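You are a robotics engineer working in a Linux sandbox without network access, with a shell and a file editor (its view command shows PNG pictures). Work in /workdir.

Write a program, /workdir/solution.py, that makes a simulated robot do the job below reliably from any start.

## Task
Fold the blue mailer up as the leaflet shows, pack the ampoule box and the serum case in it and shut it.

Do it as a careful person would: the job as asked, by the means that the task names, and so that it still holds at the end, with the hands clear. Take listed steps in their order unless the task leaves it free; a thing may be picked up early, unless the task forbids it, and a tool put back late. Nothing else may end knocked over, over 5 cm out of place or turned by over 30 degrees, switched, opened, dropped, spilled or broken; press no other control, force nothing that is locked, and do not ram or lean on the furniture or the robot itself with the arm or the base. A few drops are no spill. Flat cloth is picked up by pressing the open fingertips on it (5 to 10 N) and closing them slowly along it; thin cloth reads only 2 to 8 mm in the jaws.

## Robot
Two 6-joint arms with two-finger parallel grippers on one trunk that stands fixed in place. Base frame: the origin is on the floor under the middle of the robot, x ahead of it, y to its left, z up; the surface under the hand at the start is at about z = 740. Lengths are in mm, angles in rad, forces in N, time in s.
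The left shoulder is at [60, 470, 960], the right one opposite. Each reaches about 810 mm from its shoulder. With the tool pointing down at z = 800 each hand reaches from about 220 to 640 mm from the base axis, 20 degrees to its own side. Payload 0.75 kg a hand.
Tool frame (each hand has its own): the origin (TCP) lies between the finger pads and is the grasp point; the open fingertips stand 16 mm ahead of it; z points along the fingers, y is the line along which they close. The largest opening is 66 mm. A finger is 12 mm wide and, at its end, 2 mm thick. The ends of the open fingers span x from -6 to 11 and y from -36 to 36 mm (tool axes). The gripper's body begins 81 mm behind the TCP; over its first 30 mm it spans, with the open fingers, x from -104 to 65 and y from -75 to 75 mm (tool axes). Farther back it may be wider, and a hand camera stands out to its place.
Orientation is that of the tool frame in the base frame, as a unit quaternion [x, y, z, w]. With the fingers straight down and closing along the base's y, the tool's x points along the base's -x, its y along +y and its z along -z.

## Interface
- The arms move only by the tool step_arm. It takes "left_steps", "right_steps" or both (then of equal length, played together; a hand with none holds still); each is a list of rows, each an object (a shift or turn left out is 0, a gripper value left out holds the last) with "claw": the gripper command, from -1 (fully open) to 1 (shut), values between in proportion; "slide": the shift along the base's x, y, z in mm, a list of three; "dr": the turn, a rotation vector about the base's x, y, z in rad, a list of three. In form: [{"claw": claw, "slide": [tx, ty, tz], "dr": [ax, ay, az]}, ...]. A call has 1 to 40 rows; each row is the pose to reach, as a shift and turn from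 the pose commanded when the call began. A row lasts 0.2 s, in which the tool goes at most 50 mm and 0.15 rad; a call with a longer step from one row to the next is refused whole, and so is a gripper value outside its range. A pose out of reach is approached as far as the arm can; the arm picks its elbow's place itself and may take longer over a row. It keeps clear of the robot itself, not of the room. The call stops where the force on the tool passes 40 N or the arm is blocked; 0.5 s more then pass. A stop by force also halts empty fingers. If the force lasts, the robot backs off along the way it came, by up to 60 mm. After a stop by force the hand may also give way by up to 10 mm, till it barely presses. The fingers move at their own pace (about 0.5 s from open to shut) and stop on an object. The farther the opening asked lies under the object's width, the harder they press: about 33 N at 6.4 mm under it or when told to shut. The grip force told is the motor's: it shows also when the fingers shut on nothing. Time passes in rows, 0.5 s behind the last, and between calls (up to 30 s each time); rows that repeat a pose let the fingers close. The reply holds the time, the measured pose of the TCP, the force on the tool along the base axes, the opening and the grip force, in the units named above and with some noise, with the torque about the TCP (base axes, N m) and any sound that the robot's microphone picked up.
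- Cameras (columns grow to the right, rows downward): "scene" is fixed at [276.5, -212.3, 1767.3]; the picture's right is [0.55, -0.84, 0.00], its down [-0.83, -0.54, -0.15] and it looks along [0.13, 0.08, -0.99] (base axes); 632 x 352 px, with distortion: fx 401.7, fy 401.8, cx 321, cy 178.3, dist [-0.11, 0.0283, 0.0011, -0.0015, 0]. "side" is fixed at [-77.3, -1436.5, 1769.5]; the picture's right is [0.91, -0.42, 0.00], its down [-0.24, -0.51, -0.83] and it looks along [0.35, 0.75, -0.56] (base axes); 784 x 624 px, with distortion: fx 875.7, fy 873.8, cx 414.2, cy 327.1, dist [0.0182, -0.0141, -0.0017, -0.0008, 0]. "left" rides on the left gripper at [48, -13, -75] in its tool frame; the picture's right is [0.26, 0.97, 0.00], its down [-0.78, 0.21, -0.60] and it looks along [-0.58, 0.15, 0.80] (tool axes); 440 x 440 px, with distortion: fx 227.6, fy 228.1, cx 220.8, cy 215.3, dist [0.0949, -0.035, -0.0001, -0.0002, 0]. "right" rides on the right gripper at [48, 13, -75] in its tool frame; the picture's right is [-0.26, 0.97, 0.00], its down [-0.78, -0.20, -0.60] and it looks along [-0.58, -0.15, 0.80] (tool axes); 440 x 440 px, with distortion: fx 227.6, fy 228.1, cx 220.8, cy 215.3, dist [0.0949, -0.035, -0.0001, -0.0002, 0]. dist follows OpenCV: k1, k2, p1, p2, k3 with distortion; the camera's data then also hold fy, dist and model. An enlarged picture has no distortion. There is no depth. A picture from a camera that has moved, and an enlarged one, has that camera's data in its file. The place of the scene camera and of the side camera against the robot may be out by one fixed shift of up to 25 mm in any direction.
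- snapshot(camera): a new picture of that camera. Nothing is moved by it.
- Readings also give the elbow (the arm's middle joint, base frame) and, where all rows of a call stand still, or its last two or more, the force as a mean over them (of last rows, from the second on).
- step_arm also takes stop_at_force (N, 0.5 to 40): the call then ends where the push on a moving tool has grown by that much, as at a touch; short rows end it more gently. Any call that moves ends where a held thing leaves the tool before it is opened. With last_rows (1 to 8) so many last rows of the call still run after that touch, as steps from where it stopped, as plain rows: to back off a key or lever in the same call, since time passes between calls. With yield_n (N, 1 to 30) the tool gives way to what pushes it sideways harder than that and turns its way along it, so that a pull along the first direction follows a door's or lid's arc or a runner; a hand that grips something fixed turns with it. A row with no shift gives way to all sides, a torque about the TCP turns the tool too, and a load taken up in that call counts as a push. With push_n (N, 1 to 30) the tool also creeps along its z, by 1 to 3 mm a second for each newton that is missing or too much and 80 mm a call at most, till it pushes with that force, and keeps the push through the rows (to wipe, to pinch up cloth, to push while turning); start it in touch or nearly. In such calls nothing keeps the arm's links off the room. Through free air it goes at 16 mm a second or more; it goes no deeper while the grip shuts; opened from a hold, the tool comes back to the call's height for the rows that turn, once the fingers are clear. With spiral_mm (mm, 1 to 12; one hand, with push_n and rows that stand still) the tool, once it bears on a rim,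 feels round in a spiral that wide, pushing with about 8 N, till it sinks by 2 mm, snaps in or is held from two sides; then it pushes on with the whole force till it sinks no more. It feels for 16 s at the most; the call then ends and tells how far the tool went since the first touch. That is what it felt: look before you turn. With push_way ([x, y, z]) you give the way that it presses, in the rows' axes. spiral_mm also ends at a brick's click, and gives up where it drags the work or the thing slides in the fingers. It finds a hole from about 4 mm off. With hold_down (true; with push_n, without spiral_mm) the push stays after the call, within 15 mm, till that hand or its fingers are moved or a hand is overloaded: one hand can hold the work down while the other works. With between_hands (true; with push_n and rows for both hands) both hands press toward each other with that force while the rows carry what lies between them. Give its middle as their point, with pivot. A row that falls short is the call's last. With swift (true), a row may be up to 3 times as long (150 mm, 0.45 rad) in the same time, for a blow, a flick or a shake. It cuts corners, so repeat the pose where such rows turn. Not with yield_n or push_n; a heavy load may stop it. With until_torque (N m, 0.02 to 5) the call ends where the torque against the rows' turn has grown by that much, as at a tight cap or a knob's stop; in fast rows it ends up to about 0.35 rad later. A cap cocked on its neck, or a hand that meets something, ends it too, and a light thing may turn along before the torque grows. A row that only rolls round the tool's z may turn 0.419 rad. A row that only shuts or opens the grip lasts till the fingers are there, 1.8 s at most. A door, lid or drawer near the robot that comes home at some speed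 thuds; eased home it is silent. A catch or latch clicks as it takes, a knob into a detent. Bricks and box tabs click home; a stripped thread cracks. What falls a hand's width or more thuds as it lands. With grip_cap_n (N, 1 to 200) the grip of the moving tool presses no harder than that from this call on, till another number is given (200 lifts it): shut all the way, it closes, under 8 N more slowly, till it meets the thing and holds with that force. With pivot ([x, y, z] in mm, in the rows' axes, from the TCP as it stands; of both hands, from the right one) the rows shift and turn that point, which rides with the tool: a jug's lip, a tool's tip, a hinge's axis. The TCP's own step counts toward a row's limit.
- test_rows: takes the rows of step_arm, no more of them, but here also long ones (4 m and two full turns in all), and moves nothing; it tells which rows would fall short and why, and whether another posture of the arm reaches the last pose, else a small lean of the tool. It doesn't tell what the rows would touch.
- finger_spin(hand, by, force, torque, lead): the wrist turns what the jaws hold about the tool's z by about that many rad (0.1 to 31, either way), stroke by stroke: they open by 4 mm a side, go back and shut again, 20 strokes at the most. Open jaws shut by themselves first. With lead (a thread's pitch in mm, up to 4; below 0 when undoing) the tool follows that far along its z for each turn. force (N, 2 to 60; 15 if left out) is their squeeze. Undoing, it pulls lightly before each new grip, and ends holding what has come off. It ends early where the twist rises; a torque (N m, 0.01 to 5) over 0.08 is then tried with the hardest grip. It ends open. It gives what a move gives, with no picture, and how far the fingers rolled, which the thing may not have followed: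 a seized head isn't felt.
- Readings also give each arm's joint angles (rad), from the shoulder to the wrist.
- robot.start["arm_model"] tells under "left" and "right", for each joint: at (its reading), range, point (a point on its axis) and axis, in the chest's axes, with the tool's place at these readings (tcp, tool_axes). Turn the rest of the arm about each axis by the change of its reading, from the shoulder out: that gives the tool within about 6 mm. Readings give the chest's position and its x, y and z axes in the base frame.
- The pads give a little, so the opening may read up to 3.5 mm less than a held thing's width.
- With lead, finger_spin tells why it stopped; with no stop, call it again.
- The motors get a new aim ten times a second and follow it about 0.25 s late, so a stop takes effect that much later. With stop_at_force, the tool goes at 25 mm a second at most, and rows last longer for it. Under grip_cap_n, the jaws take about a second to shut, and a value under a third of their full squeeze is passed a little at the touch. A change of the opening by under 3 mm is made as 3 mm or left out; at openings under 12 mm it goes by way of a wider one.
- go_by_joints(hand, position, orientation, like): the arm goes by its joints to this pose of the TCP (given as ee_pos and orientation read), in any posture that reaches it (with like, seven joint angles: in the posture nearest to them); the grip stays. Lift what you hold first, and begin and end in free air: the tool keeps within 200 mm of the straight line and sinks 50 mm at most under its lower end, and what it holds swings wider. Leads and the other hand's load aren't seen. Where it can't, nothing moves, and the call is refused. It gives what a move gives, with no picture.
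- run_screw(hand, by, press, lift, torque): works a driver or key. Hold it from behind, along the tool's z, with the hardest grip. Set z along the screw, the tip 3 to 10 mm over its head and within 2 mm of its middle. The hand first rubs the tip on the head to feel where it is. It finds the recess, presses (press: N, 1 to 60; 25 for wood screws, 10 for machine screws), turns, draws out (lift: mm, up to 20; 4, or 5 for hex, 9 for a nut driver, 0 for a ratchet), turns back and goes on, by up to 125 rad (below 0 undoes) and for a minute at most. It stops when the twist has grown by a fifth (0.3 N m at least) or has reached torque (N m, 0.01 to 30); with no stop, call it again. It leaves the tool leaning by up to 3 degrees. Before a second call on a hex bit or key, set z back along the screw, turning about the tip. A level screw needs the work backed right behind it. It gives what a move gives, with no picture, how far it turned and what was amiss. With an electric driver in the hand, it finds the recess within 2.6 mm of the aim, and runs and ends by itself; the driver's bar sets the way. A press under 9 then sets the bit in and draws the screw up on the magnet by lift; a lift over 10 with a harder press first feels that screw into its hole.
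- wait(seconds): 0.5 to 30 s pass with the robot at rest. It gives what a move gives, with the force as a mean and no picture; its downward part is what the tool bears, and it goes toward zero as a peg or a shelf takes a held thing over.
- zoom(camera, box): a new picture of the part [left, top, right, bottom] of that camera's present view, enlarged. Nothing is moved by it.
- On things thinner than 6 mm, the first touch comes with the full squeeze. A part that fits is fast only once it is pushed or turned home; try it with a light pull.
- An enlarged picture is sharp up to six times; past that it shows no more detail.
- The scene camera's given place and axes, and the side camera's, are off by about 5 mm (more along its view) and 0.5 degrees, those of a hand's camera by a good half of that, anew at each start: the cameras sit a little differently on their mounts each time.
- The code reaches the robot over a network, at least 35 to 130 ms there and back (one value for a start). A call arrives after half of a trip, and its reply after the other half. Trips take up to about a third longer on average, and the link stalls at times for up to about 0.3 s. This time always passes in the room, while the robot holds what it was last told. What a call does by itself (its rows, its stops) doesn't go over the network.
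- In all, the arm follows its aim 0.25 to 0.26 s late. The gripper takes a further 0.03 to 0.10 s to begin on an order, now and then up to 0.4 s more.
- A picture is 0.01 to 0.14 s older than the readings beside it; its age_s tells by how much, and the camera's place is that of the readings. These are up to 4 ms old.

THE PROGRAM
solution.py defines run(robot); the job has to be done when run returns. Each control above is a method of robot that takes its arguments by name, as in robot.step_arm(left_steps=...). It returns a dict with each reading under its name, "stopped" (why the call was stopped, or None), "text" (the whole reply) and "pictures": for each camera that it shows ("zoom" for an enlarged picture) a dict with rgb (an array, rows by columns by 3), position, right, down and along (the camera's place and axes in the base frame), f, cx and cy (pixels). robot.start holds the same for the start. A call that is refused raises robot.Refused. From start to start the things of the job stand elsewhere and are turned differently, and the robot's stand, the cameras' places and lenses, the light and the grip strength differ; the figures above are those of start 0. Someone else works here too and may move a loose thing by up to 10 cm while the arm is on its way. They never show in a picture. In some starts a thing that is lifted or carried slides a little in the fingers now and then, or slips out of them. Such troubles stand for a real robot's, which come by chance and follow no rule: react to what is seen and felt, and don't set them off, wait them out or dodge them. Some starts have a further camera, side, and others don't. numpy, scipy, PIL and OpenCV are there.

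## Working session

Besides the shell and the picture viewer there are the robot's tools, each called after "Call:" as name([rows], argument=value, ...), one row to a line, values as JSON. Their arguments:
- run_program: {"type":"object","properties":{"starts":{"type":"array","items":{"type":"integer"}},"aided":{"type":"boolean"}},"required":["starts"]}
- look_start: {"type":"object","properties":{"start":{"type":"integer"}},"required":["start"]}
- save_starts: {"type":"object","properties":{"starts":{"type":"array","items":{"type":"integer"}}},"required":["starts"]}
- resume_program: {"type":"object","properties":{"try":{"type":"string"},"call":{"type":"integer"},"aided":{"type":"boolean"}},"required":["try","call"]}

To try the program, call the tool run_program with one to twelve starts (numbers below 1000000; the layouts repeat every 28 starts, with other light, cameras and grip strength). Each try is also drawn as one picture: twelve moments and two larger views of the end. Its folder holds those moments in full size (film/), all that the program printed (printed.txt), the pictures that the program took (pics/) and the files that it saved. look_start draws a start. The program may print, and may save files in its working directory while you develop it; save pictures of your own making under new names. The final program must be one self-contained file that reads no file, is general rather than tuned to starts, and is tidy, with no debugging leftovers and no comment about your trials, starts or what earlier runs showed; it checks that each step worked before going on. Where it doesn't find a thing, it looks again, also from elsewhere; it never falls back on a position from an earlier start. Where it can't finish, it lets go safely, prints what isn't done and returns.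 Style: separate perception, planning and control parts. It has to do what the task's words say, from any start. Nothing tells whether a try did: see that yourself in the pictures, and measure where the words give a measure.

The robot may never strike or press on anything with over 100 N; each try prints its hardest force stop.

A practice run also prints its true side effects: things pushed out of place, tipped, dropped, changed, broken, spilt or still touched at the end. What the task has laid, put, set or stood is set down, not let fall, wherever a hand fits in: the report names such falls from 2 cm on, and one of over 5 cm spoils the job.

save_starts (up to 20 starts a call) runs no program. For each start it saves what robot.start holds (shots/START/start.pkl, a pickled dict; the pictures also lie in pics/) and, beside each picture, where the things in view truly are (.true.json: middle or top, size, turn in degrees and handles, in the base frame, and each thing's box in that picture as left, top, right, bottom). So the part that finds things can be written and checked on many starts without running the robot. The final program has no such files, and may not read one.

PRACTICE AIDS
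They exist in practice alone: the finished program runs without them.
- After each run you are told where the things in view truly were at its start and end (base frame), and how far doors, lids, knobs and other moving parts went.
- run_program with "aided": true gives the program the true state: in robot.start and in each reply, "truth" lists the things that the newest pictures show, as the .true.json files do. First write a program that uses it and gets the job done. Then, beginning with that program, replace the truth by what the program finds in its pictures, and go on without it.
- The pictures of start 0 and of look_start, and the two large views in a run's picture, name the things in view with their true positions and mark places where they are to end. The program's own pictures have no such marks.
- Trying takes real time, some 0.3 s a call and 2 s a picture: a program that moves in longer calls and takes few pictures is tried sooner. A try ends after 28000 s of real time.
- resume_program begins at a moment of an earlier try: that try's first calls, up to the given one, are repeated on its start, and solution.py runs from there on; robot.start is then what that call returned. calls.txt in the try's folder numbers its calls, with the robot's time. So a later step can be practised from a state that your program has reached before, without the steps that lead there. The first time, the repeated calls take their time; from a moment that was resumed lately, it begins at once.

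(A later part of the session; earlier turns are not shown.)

View /workdir/tmp/a.png

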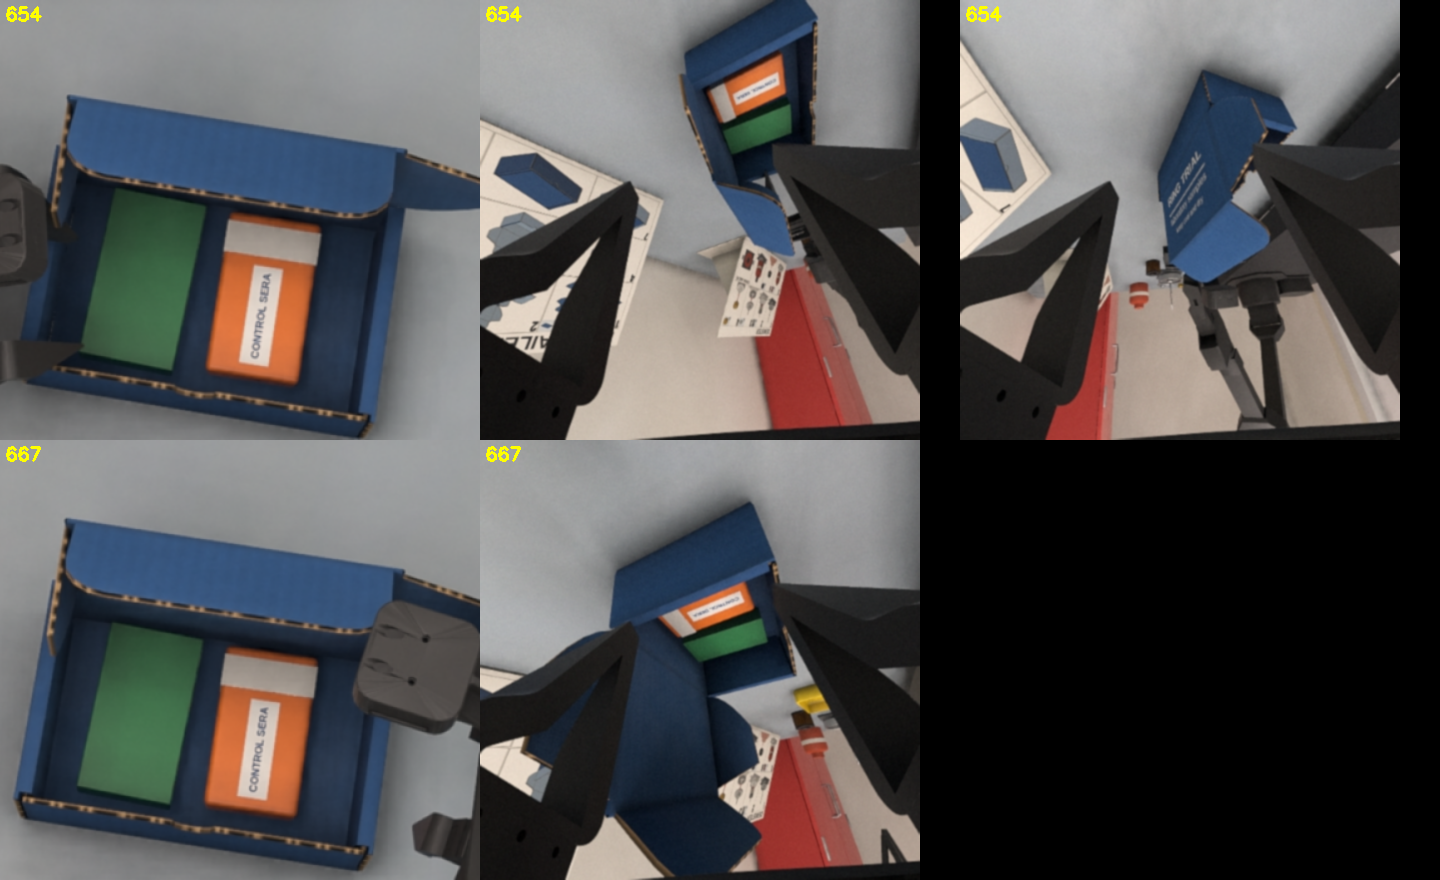

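```bash
cd /workdir/dev/v2; wc -l *.py; cat a_math.py b_model.py
```

```text
   183 a_math.py
   172 b_model.py
   400 c_see.py
   539 d_plan.py
    74 dry.py
   146 e_control.py
   466 f_job.py
    12 mk.py
    20 show.py
     4 sub.py
    19 t_follow.py
    17 t_see.py
   140 z_dev.py
  2192 total
"""Folds the blue mailer, packs the ampoule box and the serum case in it and shuts it.

Parts: geometry, models of the arms and things, perception, planning, control, and the job itself.
Lengths are in mm and forces in N; crease angles, tilts and headings are in degrees, joint angles in rad.
"""
import contextlib
import itertools
import math

import cv2
import numpy as np
from scipy.spatial import cKDTree
from scipy.spatial.transform import Rotation as Rot

# ====================================================================== geometry

HANDS = ('left', 'right')
SIDE = {'left': 1.0, 'right': -1.0}
OTHER = {'left': 'right', 'right': 'left'}
EX, EY, UP = np.eye(3)
rad, deg = math.radians, math.degrees


def unit(v):
    v = np.asarray(v, float)
    return v / np.linalg.norm(v)


def spin(vector):
    return cv2.Rodrigues(np.array(vector, float))[0]


def rot(axis, angle):
    return spin(unit(axis) * angle)


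def rotvec(R):
    return Rot.from_matrix(R).as_rotvec()


def frame(R=None, p=None):
    T = np.eye(4)
    if R is not None:
        T[:3, :3] = R
    if p is not None:
        T[:3, 3] = p
    return T


def inv(T):
    return frame(T[:3, :3].T, -T[:3, :3].T @ T[:3, 3])


def apply(T, pts):
    return np.asarray(pts, float) @ T[:3, :3].T + T[:3, 3]


def shifted(T, d):
    return frame(T[:3, :3], T[:3, 3] + np.asarray(d, float))


def turn_about(point, axis, angle):
    R = rot(axis, angle)
    point = np.asarray(point, float)
    return frame(R, point - R @ point)


def nudge(x):
    return frame(spin(x[3:6]), x[:3])


def blend(A, B, t):
    R = spin(rotvec(B[:3, :3] @ A[:3, :3].T) * t) @ A[:3, :3]
    return frame(R, A[:3, 3] + t * (B[:3, 3] - A[:3, 3]))


def gap(A, B):
    return np.linalg.norm(A[:3, 3] - B[:3, 3]), np.linalg.norm(rotvec(A[:3, :3] @ B[:3, :3].T))


def axes(z, y):
    """Tool rotation with the fingers along z, closing as nearly as possible along y."""
    z = unit(z)
    x = unit(np.cross(y, z))
    return np.column_stack([x, np.cross(z, x), z])


def wrap(a):
    return (a + math.pi) % (2 * math.pi) - math.pi


def heading(T):
    return deg(math.atan2(T[1, 0], T[0, 0]))


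def lying(x, y, z, yaw):
    return frame(rot(UP, rad(yaw)), [x, y, z])


def line(A, B, step=30.0, turn=0.12):
    distance, angle = gap(A, B)
    n = max(1, math.ceil(distance / step), math.ceil(angle / turn))
    return [blend(A, B, (i + 1) / n) for i in range(n)]


def polyline(A, poses, step=30.0):
    return [T for start, end in zip([A] + poses, poses) for T in line(start, end, step)]


def dense(keys, n):
    """Rows of numbers with n steps from each given row to the next."""
    keys = np.array(keys, float)
    t = np.arange((len(keys) - 1) * n + 1) / n
    return np.column_stack([np.interp(t, np.arange(len(keys)), column) for column in keys.T])


# ====================================================================== models

class Kinematics:
    """Closed-form model of one arm: yaw, two pitches and a spherical wrist."""
    LOW = np.array([-3.054, -1.815, 0.035, -3.054, -1.832, -3.054])
    HIGH = np.array([3.054, 1.221, 3.106, 3.054, 2.199, 3.054])
    TO_TOOL = np.array([[0.0, 0, 1], [0, 1, 0], [-1, 0, 0]])

    def __init__(self, hand):
        self.sign = np.array([-SIDE[hand], 1, 1, -SIDE[hand], 1, -SIDE[hand]])
        self.shoulder = np.array([60.0, 470.0 * SIDE[hand], 960.0])
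        self.upper, self.bend, self.fore, self.tool = math.hypot(60, 300), math.atan2(60, 300), 300.0, 199.7

    def links(self, q):
        """The elbow's place, the wrist's place and the tool's pose."""
        a = q * self.sign
        R1 = rot(UP, a[0])
        elbow = self.shoulder + R1 @ rot(EY, a[1] + self.bend) @ [0, 0, self.upper]
        R3 = R1 @ rot(EY, a[1] + a[2] - math.pi / 2)
        wrist = elbow + R3[:, 0] * self.fore
        R = R3 @ rot(EX, a[3]) @ rot(EY, a[4]) @ rot(EX, a[5]) @ self.TO_TOOL
        return elbow, wrist, frame(R, wrist + R[:, 2] * self.tool)

    def forward(self, q):
        return self.links(q)[2]

    def solutions(self, T):
        w = T[:3, 3] - T[:3, 2] * self.tool - self.shoulder
        r, d = math.hypot(w[0], w[1]), np.linalg.norm(w)
        if d >= self.upper + self.fore - 0.5 or d < 60:
            return []
        lift = math.acos((self.upper ** 2 + d * d - self.fore ** 2) / (2 * self.upper * d))
        knee = math.acos((self.upper ** 2 + self.fore ** 2 - d * d) / (2 * self.upper * self.fore))
        a0 = math.atan2(w[1], w[0])
        a1 = math.atan2(r, w[2]) - lift - self.bend
        a2 = math.pi - knee + self.bend
        M = (rot(UP, a0) @ rot(EY, a1 + a2 - math.pi / 2)).T @ T[:3, :3] @ self.TO_TOOL.T
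        out = []
        for s in (1, -1):
            a4 = s * math.acos(np.clip(M[0, 0], -1, 1))
            a3 = math.atan2(s * M[1, 0], -s * M[2, 0])
            a5 = math.atan2(s * M[0, 1], s * M[0, 2])
            out.append(np.array([a0, a1, a2, a3, a4, a5]) * self.sign)
        return out

    def torques(self, q, force):
        """Joint torques (N m) that make the fingertips exert the force."""
        tips = np.array([apply(self.forward(q + d), [0, 0, 16]) for d in np.vstack([np.zeros(6), np.eye(6) * 1e-4])])
        return (tips[1:] - tips[0]) @ force * 10

    def margin(self, q):
        """How far the nearest joint limit is."""
        return float(np.min(np.minimum(q - self.LOW, self.HIGH - q)))

    def follow(self, q, poses):
        """Joint path along the poses from q; None where it leaves the reach or jumps."""
        out = []
        for T in poses:
            found = [q + wrap(s - q) for s in self.solutions(T)]
            if not found:
                return None
            q = min(found, key=lambda s: np.abs(s - q).sum())
            out.append(q)
        return np.array(out)


ARMS = {h: Kinematics(h) for h in HANDS}

TABLE_Z = 740.0
BOARD = 3.0
BLUE, CUT, CLEAR = 0, 1, 2


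def cross2(a, b):
    return a[..., 0] * b[..., 1] - a[..., 1] * b[..., 0]


class Panel:
    """One stiff panel of the blank, in the flat blank's frame: X to the right, Y towards the lid, Z up."""

    def __init__(self, parent, hinge, outward, outline, holes=()):
        self.parent, self.outward = parent, np.array([*outward, 0.0])
        self.hinge = np.array([*hinge, BOARD / 2])
        self.axis = np.cross(self.outward, UP)
        rings = [np.array(ring, float) for ring in (outline, *holes)]
        self.outline = np.column_stack([rings[0], np.full(len(outline), BOARD / 2)])
        self.low, self.high = np.append(rings[0].min(0), 0), np.append(rings[0].max(0), BOARD)
        self.starts = np.vstack(rings)
        self.spans = np.vstack([np.roll(ring, -1, 0) - ring for ring in rings])
        self.sides = np.full(len(self.starts), CUT)
        self.corner = self.low[:2] - 2
        self.mask = np.zeros((np.ptp(rings[0], axis=0)[::-1] * 4 + 16).astype(int), np.uint8)
        for k, ring in enumerate(rings):
            cv2.fillPoly(self.mask, [np.round(((ring - self.corner) * 4 - 0.5) * 16).astype(np.int32)], int(k == 0), shift=4)
        self.away = cv2.distanceTransform(1 - self.mask, cv2.DIST_L2, 5) / 4
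        points, tangents = [], []
        for start, span in zip(self.starts, self.spans):
            n = int(np.linalg.norm(span) / 4)
            for t, z in itertools.product((np.arange(n) + 0.5) / max(n, 1), (0.0, BOARD)):
                points.append([*(start + t * span), z])
                tangents.append([*unit(span), 0.0])
        self.points, self.tangents = np.array(points), np.array(tangents)

    def join(self, child):
        """Marks the sides along the child's crease: they show blue, not cut board."""
        off = [np.abs((ends - child.hinge[:2]) @ child.outward[:2]) for ends in (self.starts, self.starts + self.spans)]
        self.sides[np.maximum(*off) < 2.2] = BLUE

    def cell(self, pts):
        at = (pts[:, :2] - self.corner) * 4
        return at, np.clip(at, 0, np.array(self.mask.shape[::-1]) - 1).astype(int)

    def distance(self, pts):
        at, i = self.cell(pts)
        aside = self.away[i[:, 1], i[:, 0]] + np.maximum(np.linalg.norm(at - i, axis=1) - 1.5, 0) / 4
        return np.hypot(aside, np.maximum(np.abs(pts[:, 2] - BOARD / 2) - BOARD / 2, 0))

    def meet(self, eye, rays):
        """The rays that may meet the panel: their numbers, the multiple of their length at which they do, and what they meet."""
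        rays = np.where(np.abs(rays) < 1e-9, 1e-9, rays)
        a, b = (self.low - eye) / rays, (self.high - eye) / rays
        enter, leave = np.minimum(a, b), np.maximum(a, b)
        which = np.flatnonzero(np.maximum(enter.max(1), 0) < leave.min(1))
        rays, enter, leave = rays[which], enter[which, 2], leave[which, 2]
        _, i = self.cell(eye + rays * enter[:, None])
        on_face = (self.mask[i[:, 1], i[:, 0]] > 0) & (enter > 0)
        offset, turn = self.starts - eye[:2], cross2(rays[:, None], self.spans) + 1e-12
        t, s = cross2(offset, self.spans) / turn, cross2(offset, rays[:, None]) / turn
        t = np.where((s >= 0) & (s <= 1) & (t > np.maximum(enter, 0)[:, None]) & (t < leave[:, None]), t, np.inf)
        return which, np.where(on_face, enter, t.min(1)), np.where(on_face, BLUE, self.sides[t.argmin(1)])


def build_blank():
    def both(half):
        return half + [(-x, y) for x, y in half[::-1]]

    def flip(points, sx, sy=1):
        return [(sx * x, sy * y) for x, y in points]

    slot = [(85.1, 18.7), (89.6, 18.7), (89.6, 43.6), (85.1, 43.6)]
    ear = [(90, 62.6), (143, 62.9), (145.9, 65.9), (145.9, 102.6), (121.5, 116.6), (90, 118.7)]
    wing = [(82, 123.6), (90.2, 124.7), (101.1, 131.2), (112, 141.6), (123.5, 156), (134.8, 172.7), (134.8, 211), (82, 229.9)]
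    tab = [(221.6, 18.9), (224.8, 21.5), (224.8, 40.7), (221.6, 43.3)]
    panels = {
        'base': Panel(None, (0, 0), (1, 0), both([(93.2, -59.0), (93.2, 59.0)]), [flip(slot, a, b) for a in (1, -1) for b in (1, -1)]),
        'front': Panel('base', (0, -59.0), (0, -1), both([(91.3, -59.0), (91.3, -120.9), (11, -120.9), (9.5, -115.4), (5.5, -111.4), (0.1, -110)])),
        'back': Panel('base', (0, 59.0), (0, 1), both([(91.3, 59.0), (91.3, 121.1)])),
        'lid': Panel('back', (0, 120.0), (0, 1), both([(83.3, 120.0), (83.3, 236.2)])),
        'tuck': Panel('lid', (0, 234.9), (0, 1), both([(78, 234.9), (77.9, 267.2), (76.5, 276.1), (71.6, 284.1), (63.8, 289.3), (55, 291)]))}
    for hand in HANDS:
        s = -SIDE[hand]
        panels[hand + ' front ear'] = Panel('front', (s * 89.8, 0), (s, 0), flip(ear, s, -1))
        panels[hand + ' back ear'] = Panel('back', (s * 89.8, 0), (s, 0), flip(ear, s))
        panels[hand + ' wing'] = Panel('lid', (s * 81.6, 0), (s, 0), flip(wing, s))
        panels[hand + ' outer'] = Panel('base', (s * 93.2, 0), (s, 0), flip([(93.2, -60.7), (156.1, -60.7), (156.1, 60.7), (93.2, 60.7)], s))
        panels[hand + ' top'] = Panel(hand + ' outer', (s * 154.4, 0), (s, 0), flip([(154.4, -56.6), (161.1, -56.6), (161.1, 56.6), (154.4, 56.6)], s))
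        panels[hand + ' inner'] = Panel(hand + ' top', (s * 161.1, 0), (s, 0),
                                        flip([(161.1, -56.5), (221.6, -53.5)] + flip(tab, 1, -1)[::-1] + tab + [(221.6, 53.5), (161.1, 56.5)], s))
    for panel in panels.values():
        if panel.parent:
            panel.join(panel)
            panels[panel.parent].join(panel)
    return panels


PANELS = build_blank()
NAMES = list(PANELS)
EDGE_PANEL = np.concatenate([[i] * len(p.points) for i, p in enumerate(PANELS.values())])
EDGE_POINT = np.vstack([p.points for p in PANELS.values()])
EDGE_TANGENT = np.vstack([p.tangents for p in PANELS.values()])


def carried_by(creases):
    """The panels that move when the given creases bend."""
    moving = set(creases)
    for name, panel in PANELS.items():
        if panel.parent in moving:
            moving.add(name)
    return [name for name in NAMES if name in moving]


class Mailer:
    """Where the mailer lies (T) and how far each panel's crease is folded (0 is flat)."""

    def __init__(self, T, angles=None):
        self.T = T
        self.angles = dict(angles or {name: 0.0 for name in PANELS})

    def folded(self, changes):
        return Mailer(self.T, {**self.angles, **changes})

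    def placed(self, T):
        return Mailer(T, self.angles)

    def moved(self, x):
        return self.placed(self.T @ nudge([x[0], x[1], 0, 0, 0, x[2]]))

    def frames(self):
        out = {}
        for name, p in PANELS.items():
            out[name] = self.T if p.parent is None else out[p.parent] @ turn_about(p.hinge, p.axis, rad(self.angles[name]))
        return out

    def outlines(self):
        return [apply(T, PANELS[name].outline) for name, T in self.frames().items()]

    def middle(self, names):
        outlines = dict(zip(NAMES, self.outlines()))
        return np.mean([outlines[name].mean(0) for name in names], axis=0)

    def distance(self, pts):
        return np.min([PANELS[name].distance(apply(inv(T), pts)) for name, T in self.frames().items()], axis=0)

    def cast(self, eye, rays):
        """What each ray from the eye meets first (BLUE, CUT or CLEAR), and at what multiple of its length."""
        kind, depth = np.full(len(rays), CLEAR), np.full(len(rays), np.inf)
        for name, T in self.frames().items():
            which, t, met = PANELS[name].meet(apply(inv(T), eye), rays @ T[:3, :3])
            nearer = t < depth[which]
            kind[which[nearer]], depth[which[nearer]] = met[nearer], t[nearer]
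        return kind, depth


GOODS = {'ampoule box': (95.0, 52.0, 18.0), 'serum case': (91.0, 51.0, 18.0)}


class Block:
    """A thing to pack: the pose of its middle, and its length, width and height as it lies."""
    CORNERS = np.array(list(itertools.product((-0.5, 0.5), repeat=3)))

    def __init__(self, T, size):
        self.T, self.size = T, np.array(size, float)

    def corners(self):
        return apply(self.T, self.CORNERS * self.size)

    def facing(self, other):
        """The same block, with its frame turned the way that is nearer to the other's."""
        return self if self.T[:3, 0] @ other.T[:3, 0] > 0 else Block(self.T @ lying(0, 0, 0, 180), self.size)
```

```bash
cd /workdir/dev/v2; cat c_see.py
```

```text
# ====================================================================== perception

TABLE_SPAN = ((110.0, 740.0), (-620.0, 420.0))


class Camera:
    """One picture with its lens and the place that the robot tells for it."""

    def __init__(self, pic):
        self.rgb = pic['rgb']
        self.T = frame(Rot.from_matrix(np.column_stack([pic['right'], pic['down'], pic['along']])).as_matrix(), pic['position'])
        self.K = np.array([[pic['f'], 0, pic['cx']], [0, pic.get('fy', pic['f']), pic['cy']], [0, 0, 1.0]])
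        self.dist = np.array(pic.get('dist', np.zeros(5)), float)
        self.size = np.array(self.rgb.shape[1::-1])

    def pixels(self, seen):
        """Where points, given in the camera's frame, lie in the picture."""
        z = np.maximum(seen[:, 2], 1e-3)
        x, y = np.clip(seen[:, 0] / z, -4, 4), np.clip(seen[:, 1] / z, -4, 4)
        k1, k2, p1, p2, k3 = self.dist
        r2 = np.minimum(x * x + y * y, 2.2)
        g = 1 + r2 * (k1 + r2 * (k2 + r2 * k3))
        u = x * g + 2 * p1 * x * y + p2 * (r2 + 2 * x * x)
        v = y * g + p1 * (r2 + 2 * y * y) + 2 * p2 * x * y
        return np.column_stack([self.K[0, 0] * u + self.K[0, 2], self.K[1, 1] * v + self.K[1, 2]])

    def project(self, pts, eye):
        return self.pixels(apply(inv(eye), pts))

    def rays(self, px, eye):
        flat = cv2.undistortPoints(np.asarray(px, float).reshape(-1, 1, 2), self.K, self.dist).reshape(-1, 2)
        return np.column_stack([flat, np.ones(len(flat))]) @ eye[:3, :3].T

    def box_round(self, pts, eye):
        """The part of the picture (left, top, right, bottom) that holds the points."""
        px = self.project(pts, eye)
        low = np.clip(np.floor(px.min(0)), 0, self.size - 24)
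        return [int(k) for k in (*low, *np.clip(np.ceil(px.max(0)), low + 24, self.size))]


def on_plane(origin, rays, z):
    return origin + rays * ((z - origin[2]) / np.minimum(rays[:, 2], -1e-3))[:, None]


def sample(image, px):
    px = np.asarray(px, np.float32)
    return cv2.remap(image, px[..., 0], px[..., 1], cv2.INTER_LINEAR, borderMode=cv2.BORDER_CONSTANT, borderValue=np.nan)


def blueness(rgb):
    return np.log((rgb[..., 2] + 8) / (rgb[..., 0] + 8))


def table_colour(cams):
    """The bare table's colour in one camera's pictures of the flat blank."""
    found = []
    for cam in cams:
        px = np.mgrid[2:cam.size[0]:3, 2:cam.size[1]:3].reshape(2, -1).T
        at = on_plane(cam.T[:3, 3], cam.rays(px, cam.T), TABLE_Z)
        px = px[(np.abs(at[:, 0] - 420) < 200) & (np.abs(at[:, 1] + 100) < 420)]
        found.append(cam.rgb[px[:, 1], px[:, 0]].astype(float))
    rgb = np.vstack(found)
    rgb = rgb[rgb.max(1) > 0.5 * np.percentile(rgb.max(1), 90)]
    bare = blueness(rgb) < np.percentile(blueness(rgb), 97) - 0.3
    return np.median(rgb[bare] if bare.sum() > 50 else rgb, axis=0)


class View:
    """A picture, balanced so that the table is grey, and prepared for finding blue borders and the things to pack."""

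    def __init__(self, name, cam, grey, joints=None):
        self.name, self.cam, self.joints = name, cam, joints
        self.rgb = cv2.GaussianBlur(cam.rgb.astype(np.float32), (0, 0), 0.7) * (160 / grey).astype(np.float32)
        self.blue = blueness(self.rgb)
        dark = ((self.rgb.max(2) < 85) & (self.blue < 0.27)).astype(np.uint8)
        self.robot = cv2.dilate(cv2.morphologyEx(dark, cv2.MORPH_OPEN, np.ones((7, 7))), np.ones((5, 5))).astype(np.float32)

    def borders(self, mailer, eye, only=None):
        """The model's visible borders of blue: panel numbers, points on the flat blank, pixels, and normals out of the blue."""
        cam, pick = self.cam, np.isin(EDGE_PANEL, [NAMES.index(name) for name in only or NAMES])
        frames = inv(eye) @ np.array(list(mailer.frames().values()))
        panel, flat = EDGE_PANEL[pick], EDGE_POINT[pick]
        at = np.einsum('nij,nj->ni', frames[panel, :3, :3], flat) + frames[panel, :3, 3]
        along = np.einsum('nij,nj->ni', frames[panel, :3, :3], EDGE_TANGENT[pick])
        px = cam.pixels(at)
        keep = (at[:, 2] > 20) & (np.hypot(at[:, 0], at[:, 1]) < 1.4 * at[:, 2]) & (px > 3).all(1) & (px < cam.size - 4).all(1)
        panel, flat, at, along, px = panel[keep], flat[keep], at[keep], along[keep], px[keep]
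        across = np.cross(at, along)
        across /= np.linalg.norm(across, axis=1, keepdims=True)
        normal = cam.pixels(at + along * 0.2) - px
        normal = normal[:, ::-1] * [1, -1] / (np.linalg.norm(normal, axis=1, keepdims=True) + 1e-9)
        normal *= np.sign(((cam.pixels(at + across * 0.2) - px) * normal).sum(1))[:, None]
        pixel = np.maximum(at[:, 2] / cam.K[0, 0], 0.3)[:, None]
        kind, depth = mailer.cast(eye[:3, 3], np.vstack([at + across * pixel * k for k in (-2.0, -0.4, 0.4, 2.0)]) @ eye[:3, :3].T)
        blue, depth = kind.reshape(4, -1) == BLUE, depth.reshape(4, -1)
        unhidden = np.minimum(depth[1], depth[2]) > 1 - 6 / np.linalg.norm(at, axis=1)
        keep = (blue[0] == blue[1]) & (blue[2] == blue[3]) & (blue[1] != blue[2]) & unhidden
        normal *= np.where(blue[1], 1, -1)[:, None]
        return panel[keep], flat[keep], px[keep], normal[keep]

    def match(self, px, normal, reach):
        """How far along each normal the blue ends, whether such an end is seen, and whether the point is in plain view."""
        if not len(px):
            return np.zeros(0), np.zeros(0, bool), np.zeros(0, bool)
        s = np.arange(-reach - 3, reach + 3.1, 0.5)
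        at = px[:, None] + normal[:, None] * s[None, :, None]
        blue, robot = sample(self.blue, at), sample(self.robot, at)
        fall = np.nan_to_num(blue[:, :-6] - blue[:, 6:])
        fall[(blue[:, :-6] < 0.3) | (blue[:, 6:] > 0.38) | ~(robot[:, 6:] < 0.5)] = 0
        i = np.clip(np.argmax(fall * (1 - 0.4 * (s[3:-3] / (reach + 1)) ** 2), axis=1), 3, fall.shape[1] - 4)
        rows = np.arange(len(px))[:, None]
        window = i[:, None] + 3 + np.arange(-5, 6)
        step = np.maximum(np.nan_to_num(blue[rows, window[:, :-1]] - blue[rows, window[:, 1:]]), 0) ** 2
        where = (step * (s[window[:, :-1]] + 0.25)).sum(1) / (step.sum(1) + 1e-9)
        return where, fall[rows[:, 0], i] > 0.18, robot[:, len(s) // 2] < 0.5

    def paints(self):
        """For each thing to pack, the pixels that have its own colour: green or orange."""
        r, g, b = np.moveaxis(np.log(self.rgb + 8), 2, 0)
        return {'ampoule box': (g - r > 0.12) & (g - b > 0.1),
                'serum case': (r - g > 0.22) & (r - b > 0.42) & (g - b < 2.2 * (r - g)) & (self.rgb[..., 0] > 110)}

    def evidence(self, name):
        """For each pixel: 1 if it looks like the thing, -1 if it looks like something else, 0 if the robot hides it."""
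        bright = self.rgb.mean(2)
        out = np.clip((-self.blue - 0.05) / 0.04 + np.maximum(bright - 170, 0) / 20, -1, 1)
        out[(bright < 105) & (self.blue < 0.27)] = 0
        for thing, paint in self.paints().items():
            out[paint] = 1 if thing == name else -1
        return out


class TableMap:
    """A picture as seen from straight above, on a level plane."""
    PITCH = 3.0

    def __init__(self, view, eye, z):
        (x0, x1), (y0, y1) = TABLE_SPAN
        self.origin, self.view, self.eye, self.z = np.array([x0, y0]), view, eye, z
        self.x, self.y = np.meshgrid(np.arange(x0, x1, self.PITCH), np.arange(y0, y1, self.PITCH))
        pts = np.column_stack([self.x.ravel(), self.y.ravel(), np.full(self.x.size, z)])
        self.px = view.cam.project(pts, eye).reshape(*self.x.shape, 2)

    def of(self, image):
        return np.nan_to_num(sample(image.astype(np.float32), self.px))

    def cells(self, pts):
        """The cells that the points hide from the eye."""
        return (on_plane(self.eye[:3, 3], pts - self.eye[:3, 3], self.z)[:, :2] - self.origin) / self.PITCH

    def best(self, values):
        i = np.unravel_index(np.argmax(values), values.shape)
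        return float(values[i]), self.x[i], self.y[i]


def fit_borders(views, state, spread, reaches, only=None):
    """Parameters x with state(x) = (mailer, camera poses) that lay the model's borders on the pictures' borders.

    Returns x, its standard errors, and for each view and panel the counts of border points in plain view and of those that fit."""
    def relative(x):
        mailer, eyes = state(x)
        return np.array([inv(eye) for eye in eyes])[:, None] @ np.array(list(mailer.frames().values()))

    x, spread = np.zeros(len(spread)), np.asarray(spread, float)
    for reach in reaches:
        (mailer, eyes), frames = state(x), relative(x)
        slopes = np.array([(relative(x + d * 1e-3) - frames) / 1e-3 for d in np.diag(spread)])
        counts, r, J = np.zeros((len(views), len(NAMES), 2)), [], []
        for k, (view, eye) in enumerate(zip(views, eyes)):
            panel, flat, px, normal = view.borders(mailer, eye, only)
            where, seen, plain = view.match(px, normal, reach)
            np.add.at(counts[k], panel, np.column_stack([plain | seen, seen & (np.abs(where) < 1.8)]))
            panel, flat = panel[seen], np.column_stack([flat[seen], np.ones(seen.sum())])
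            at = np.einsum('nij,nj->ni', frames[k, panel, :3], flat)
            lever = np.column_stack([((view.cam.pixels(at + d * 0.01) - px[seen]) * normal[seen]).sum(1) / 0.01 for d in np.eye(3)])
            r.append(-where[seen])
            J.append(np.einsum('ni,pnij,nj->np', lever, slopes[:, k, panel, :3], flat))
        r, J, z, dz = np.concatenate(r), np.vstack(J), x / spread, np.zeros(len(x))
        for soft in np.geomspace(reach / 2, max(0.7, reach / 8), 5):
            w = 0.5 / (1 + ((r + J @ dz) / soft) ** 2) ** 2 / max(1.0, soft) ** 2
            H = J.T @ (J * w[:, None]) + np.eye(len(x))
            dz = -np.linalg.solve(H, J.T @ (w * r) + z)
        x = (z + dz) * spread
    return x, np.sqrt(np.diag(np.linalg.inv(H))) * spread, counts


def climb(value, x, steps, rounds=4):
    """A local maximum of value(x), found by ever smaller steps along each axis."""
    best = value(x)
    for scale in 0.5 ** np.arange(rounds):
        moves = np.vstack([np.diag(steps), -np.diag(steps)]) * scale
        for _ in range(12):
            values = [value(x + move) for move in moves]
            if max(values) <= best:
                break
            best, x = max(values), x + moves[np.argmax(values)]
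    return x, best


class Silhouettes:
    """Judges where a block lies by how well its outline covers what looks like the thing in each picture."""

    def __init__(self, views, eyes, name, mailer, middle, radius=110):
        self.parts = []
        for view, eye in zip(views, eyes):
            left, top, right, bottom = view.cam.box_round(middle + Block.CORNERS * [2 * radius, 2 * radius, 60], eye)
            evidence = view.evidence(name)[top:bottom, left:right]
            px = np.mgrid[top:bottom, left:right][::-1].reshape(2, -1).T
            rays = view.cam.rays(px, eye)
            _, depth = mailer.cast(eye[:3, 3], rays)
            hidden = np.isfinite(depth) & (eye[2, 3] + np.minimum(depth, 1e4) * rays[:, 2] > middle[2] + 4)
            evidence[hidden.reshape(evidence.shape)] = 0
            area = (np.linalg.norm(eye[:3, 3] - middle) / view.cam.K[0, 0]) ** 2
            self.parts.append((view.cam, eye, np.array([left, top]), evidence * area * (1.0 if view.name in HANDS else 0.4)))

    def cover(self, block):
        """The areas inside the outline that speak for and against the block."""
        total = np.zeros(2)
        for cam, eye, corner, evidence in self.parts:
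            outline = cv2.convexHull(((cam.project(block.corners(), eye) - corner) * 8).astype(np.int32))
            inside = evidence[cv2.fillConvexPoly(np.zeros(evidence.shape, np.uint8), outline, 1, shift=3) > 0]
            total += inside[inside > 0].sum(), -inside[inside < 0].sum()
        return total

    def value(self, block):
        return self.cover(block) @ [1, -1]


def crease_ways(name):
    """The ways in which a crease may stand. Those of a side flap bend together, and it stays upright only with its tabs home."""
    if name.endswith('outer'):
        side = name.split()[0]
        pairs = [(0, upper) for upper in range(0, 30, 4)] + [(outer, upper) for outer in range(10, 72, 6) for upper in range(0, 130, 12)]
        return [{name: outer, side + ' top': upper * share, side + ' inner': upper * (1 - share)}
                for outer, upper, share in [(*pair, 0.65) for pair in pairs] + [(90, 180, 0.5)]]
    low, high, step = {'back': (0, 98, 2.5), 'front': (0, 100, 5), 'lid': (-9, 94, 3), 'ear': (-42, 135, 6)}.get(name.split()[-1], (-15, 125, 5))
    return [{name: angle} for angle in np.arange(low, high, step)]


class Sight:
    """What is known from the pictures: the mailer, and the errors of the arms' joints and of the cameras' mounts."""
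    OFFSET = [0.02, 0.01, 0.01, 0.05, 0.05, 0.05]
    MOUNT = {'left': [2, 2, 4, 0.005, 0.005, 0.005], 'right': [2, 2, 4, 0.005, 0.005, 0.005], 'scene': [15, 15, 18, 0.01, 0.01, 0.01]}
    JITTER = np.array([0.5, 0.5, 0.5, 0.002, 0.002, 0.002])
    CREASES = [name for name in NAMES[1:] if not name.endswith('top')]

    def __init__(self):
        self.mailer = None
        self.grey = {}
        self.offset = {h: np.zeros(6) for h in HANDS}
        self.mount = {name: np.zeros(6) for name in self.MOUNT}

    def eye(self, view, offset=None, mount=None):
        """Where the camera truly stood."""
        T = view.cam.T @ nudge((mount or self.mount)[view.name])
        if view.name not in HANDS:
            return T
        arm = ARMS[view.name]
        return arm.forward(view.joints + (offset or self.offset)[view.name]) @ inv(arm.forward(view.joints)) @ T

    def search(self, view, mailer):
        """The mailer, folded as given, wherever on the table its outline best covers blue, and the share that it covers."""
        table = TableMap(view, self.eye(view), TABLE_Z + BOARD)
        blue = table.of(np.where(view.robot > 0, 0, np.clip((view.blue - 0.3) / 0.1, -1, 1)))
        found, half = [], 110
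        for yaw in range(-180, 180, 3):
            turned = mailer.placed(lying(*mailer.T[:3, 3], yaw))
            shape = np.zeros((2 * half + 1,) * 2, np.float32)
            for outline in turned.outlines():
                cells = table.cells(outline) - (turned.T[:2, 3] - table.origin) / table.PITCH + half
                cv2.fillPoly(shape, [np.round(cells * 8).astype(np.int32)], 1, shift=3)
            value, x, y = table.best(cv2.filter2D(blue, -1, shape, borderType=cv2.BORDER_CONSTANT))
            found.append((value, value / shape.sum(), x, y, yaw))
        _, share, x, y, yaw = max(found)
        return mailer.placed(lying(x, y, TABLE_Z, yaw)), share

    def calibrate(self, views):
        """Fits the flat blank's place and the errors of joints and mounts; tells whether all the views agree with them."""
        def split(x):
            offset = {h: self.offset[h] + x[3 + 6 * i:9 + 6 * i] for i, h in enumerate(HANDS)}
            mount = {name: self.mount[name] + x[15 + 6 * i:21 + 6 * i] for i, name in enumerate(self.MOUNT)}
            return self.mailer.moved(x), offset, mount

        def state(x):
            mailer, offset, mount = split(x)
            return mailer, [self.eye(view, offset, mount) for view in views]

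        spread = np.concatenate([[15, 15, 0.03], self.OFFSET, self.OFFSET, *self.MOUNT.values()])
        x, _, counts = fit_borders(views, state, spread, [36, 28, 20, 14, 10, 6, 4, 3, 3])
        shares = counts[..., 1].sum(1) / (counts[..., 0].sum(1) + 1)
        agree = np.sort(shares)[1] > 0.55 and min(shares[0], shares[-1]) > 0.55
        if agree:
            self.mailer, self.offset, self.mount = split(x)
        return agree

    def refine(self, views, mailer, slack, give, reaches, only=None):
        """Fits the mailer's place (within slack) and its creases (give: how far each may be off)."""
        eyes, n = [self.eye(view) for view in views], 3 + len(give)

        def state(x):
            folded = mailer.moved(x).folded({name: mailer.angles[name] + d for name, d in zip(give, x[3:])})
            return folded, [eye @ nudge(x[n + 6 * k:]) for k, eye in enumerate(eyes)]

        spread = np.concatenate([[slack, slack, slack / 120], list(give.values()), np.tile(self.JITTER, len(views))])
        x, error, counts = fit_borders(views, state, spread, reaches, only)
        return Fit(state(x)[0], dict(zip(['x', 'y', 'yaw', *give], error)), counts.sum(0))

    def score(self, views, mailer, only, reach=4):
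        """Border points that are seen where the model has them, less those that are missed."""
        total = 0.0
        for view in views:
            _, _, px, normal = view.borders(mailer, self.eye(view), only)
            where, seen, plain = view.match(px, normal, reach)
            total += (seen * (1.6 - (where / (reach + 1)) ** 2) - 0.6 * (plain | seen)).sum()
        return total

    def settle(self, views, mailer, doubts):
        """Fits the mailer from a guess; each doubt lists the ways in which some creases may stand, and the best is taken."""
        doubted = carried_by(name for ways in doubts for name in ways[0])
        sure = [name for name in NAMES if name not in doubted]
        give = {name: 3.0 if abs(mailer.angles[name]) > 3 or name in doubted else 0.7 for name in self.CREASES}
        mailer = self.refine(views, mailer, 8, give, [18, 10, 5], sure).mailer
        for ways in doubts:
            moving = carried_by(ways[0])
            mailer = max((mailer.folded(way) for way in ways), key=lambda m: self.score(views, m, moving))
        return self.refine(views, mailer, 3, give, [8, 5, 3, 3])

    def doubt_misfits(self, views, fit):
        """Doubts the creases whose panels are not seen where the fit has them."""
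        amiss = dict.fromkeys(name.replace('inner', 'outer') for name in self.CREASES if fit.amiss(name))
        return max(fit, self.settle(views, fit.mailer, [crease_ways(name) for name in amiss]), key=Fit.merit) if amiss else fit

    def regain(self, views, guess, table):
        """Seeks the mailer anew: it may lie anywhere in the view of the table, and its walls and lid may have sprung back."""
        stances = [{}]
        if guess.angles['lid'] > 30:
            stances += [{'lid': angle} for angle in (5, 35, 65, 90)]
        elif guess.angles['back'] > 10:
            stances += [{'back': angle} for angle in (5, 25, 45, 60, 75, 89)]
        give = {name: 9.0 if guess.angles[name] > 10 else 1.0 for name in self.CREASES}
        starts = [self.search(table, guess.folded(stance))[0] for stance in stances]
        fits = sorted((self.refine(views, start, 15, give, [24, 16, 10, 6, 4]) for start in starts), key=Fit.merit)
        return max((self.doubt_misfits(views, fit) for fit in fits[-3:]), key=Fit.merit)

    def follow(self, views, guess, doubts, whole_table):
        """As settle; where the mailer isn't as guessed, it is sought in the view that whole_table gives."""
        fit = self.settle(views, guess, doubts)
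        if fit.share() < 0.62:
            fit = max(fit, self.regain(views, guess, whole_table()), key=Fit.merit)
        return self.doubt_misfits(views, fit)

    def spot(self, views, name):
        """The place on the table with most of the thing's colour, or None."""
        found = []
        for view in views:
            table = TableMap(view, self.eye(view), TABLE_Z + 15)
            paint = cv2.morphologyEx(table.of(view.paints()[name]), cv2.MORPH_OPEN, np.ones((2, 2)))
            found.append(table.best(cv2.GaussianBlur(paint * (table.x < 680), (0, 0), 7)))
        amount, x, y = max(found)
        return np.array([x, y, TABLE_Z + 10]) if amount > 0.04 else None

    def block(self, views, name, near):
        """The thing as it lies near a place, flat or on its long side, or None."""
        length, width, height = GOODS[name]
        floor = TABLE_Z + BOARD * (self.mailer.distance(near[None] * [1, 1, 0] + UP * TABLE_Z)[0] < 1)
        judge, found = Silhouettes(views, [self.eye(view) for view in views], name, self.mailer, near), []
        for size, favour in (((length, width, height), 1.0), ((length, height, width), 0.93)):
            def block(x):
                return Block(lying(near[0] + x[0], near[1] + x[1], floor + size[2] / 2, x[2]), size)

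            starts = sorted(itertools.product(*[range(-36, 37, 18)] * 2, range(0, 180, 20)), key=lambda x: -judge.value(block(x)))
            for start in starts[:3]:
                x, value = climb(lambda x: judge.value(block(x)), np.array(start, float), [8, 8, 8], 5)
                found.append((value * favour, block(x)))
        best = max(found, key=lambda pair: pair[0])[1]
        pro, contra = judge.cover(best)
        return best if pro > 0.2 * length * width and contra < 0.3 * pro else None


class Fit:
    """A fitted mailer, with the standard errors and, for each panel, the counts of borders in view and of those that fit."""

    def __init__(self, mailer, error, counts):
        self.mailer, self.error, self.counts = mailer, error, counts

    def share(self, names=NAMES):
        shown, fitting = self.counts[[NAMES.index(name) for name in names]].sum(0)
        return fitting / (shown + 3)

    def amiss(self, *names):
        shown, fitting = self.counts[[NAMES.index(name) for name in names]].sum(0)
        return shown > 12 and fitting < 0.45 * shown

    def sure(self, creases):
        return self.share() > 0.7 and all(self.error[name] < 1.5 and self.share(carried_by([name])) > 0.55 for name in creases)

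    def merit(self):
        return self.counts.sum(0) @ [-0.4, 1]
```

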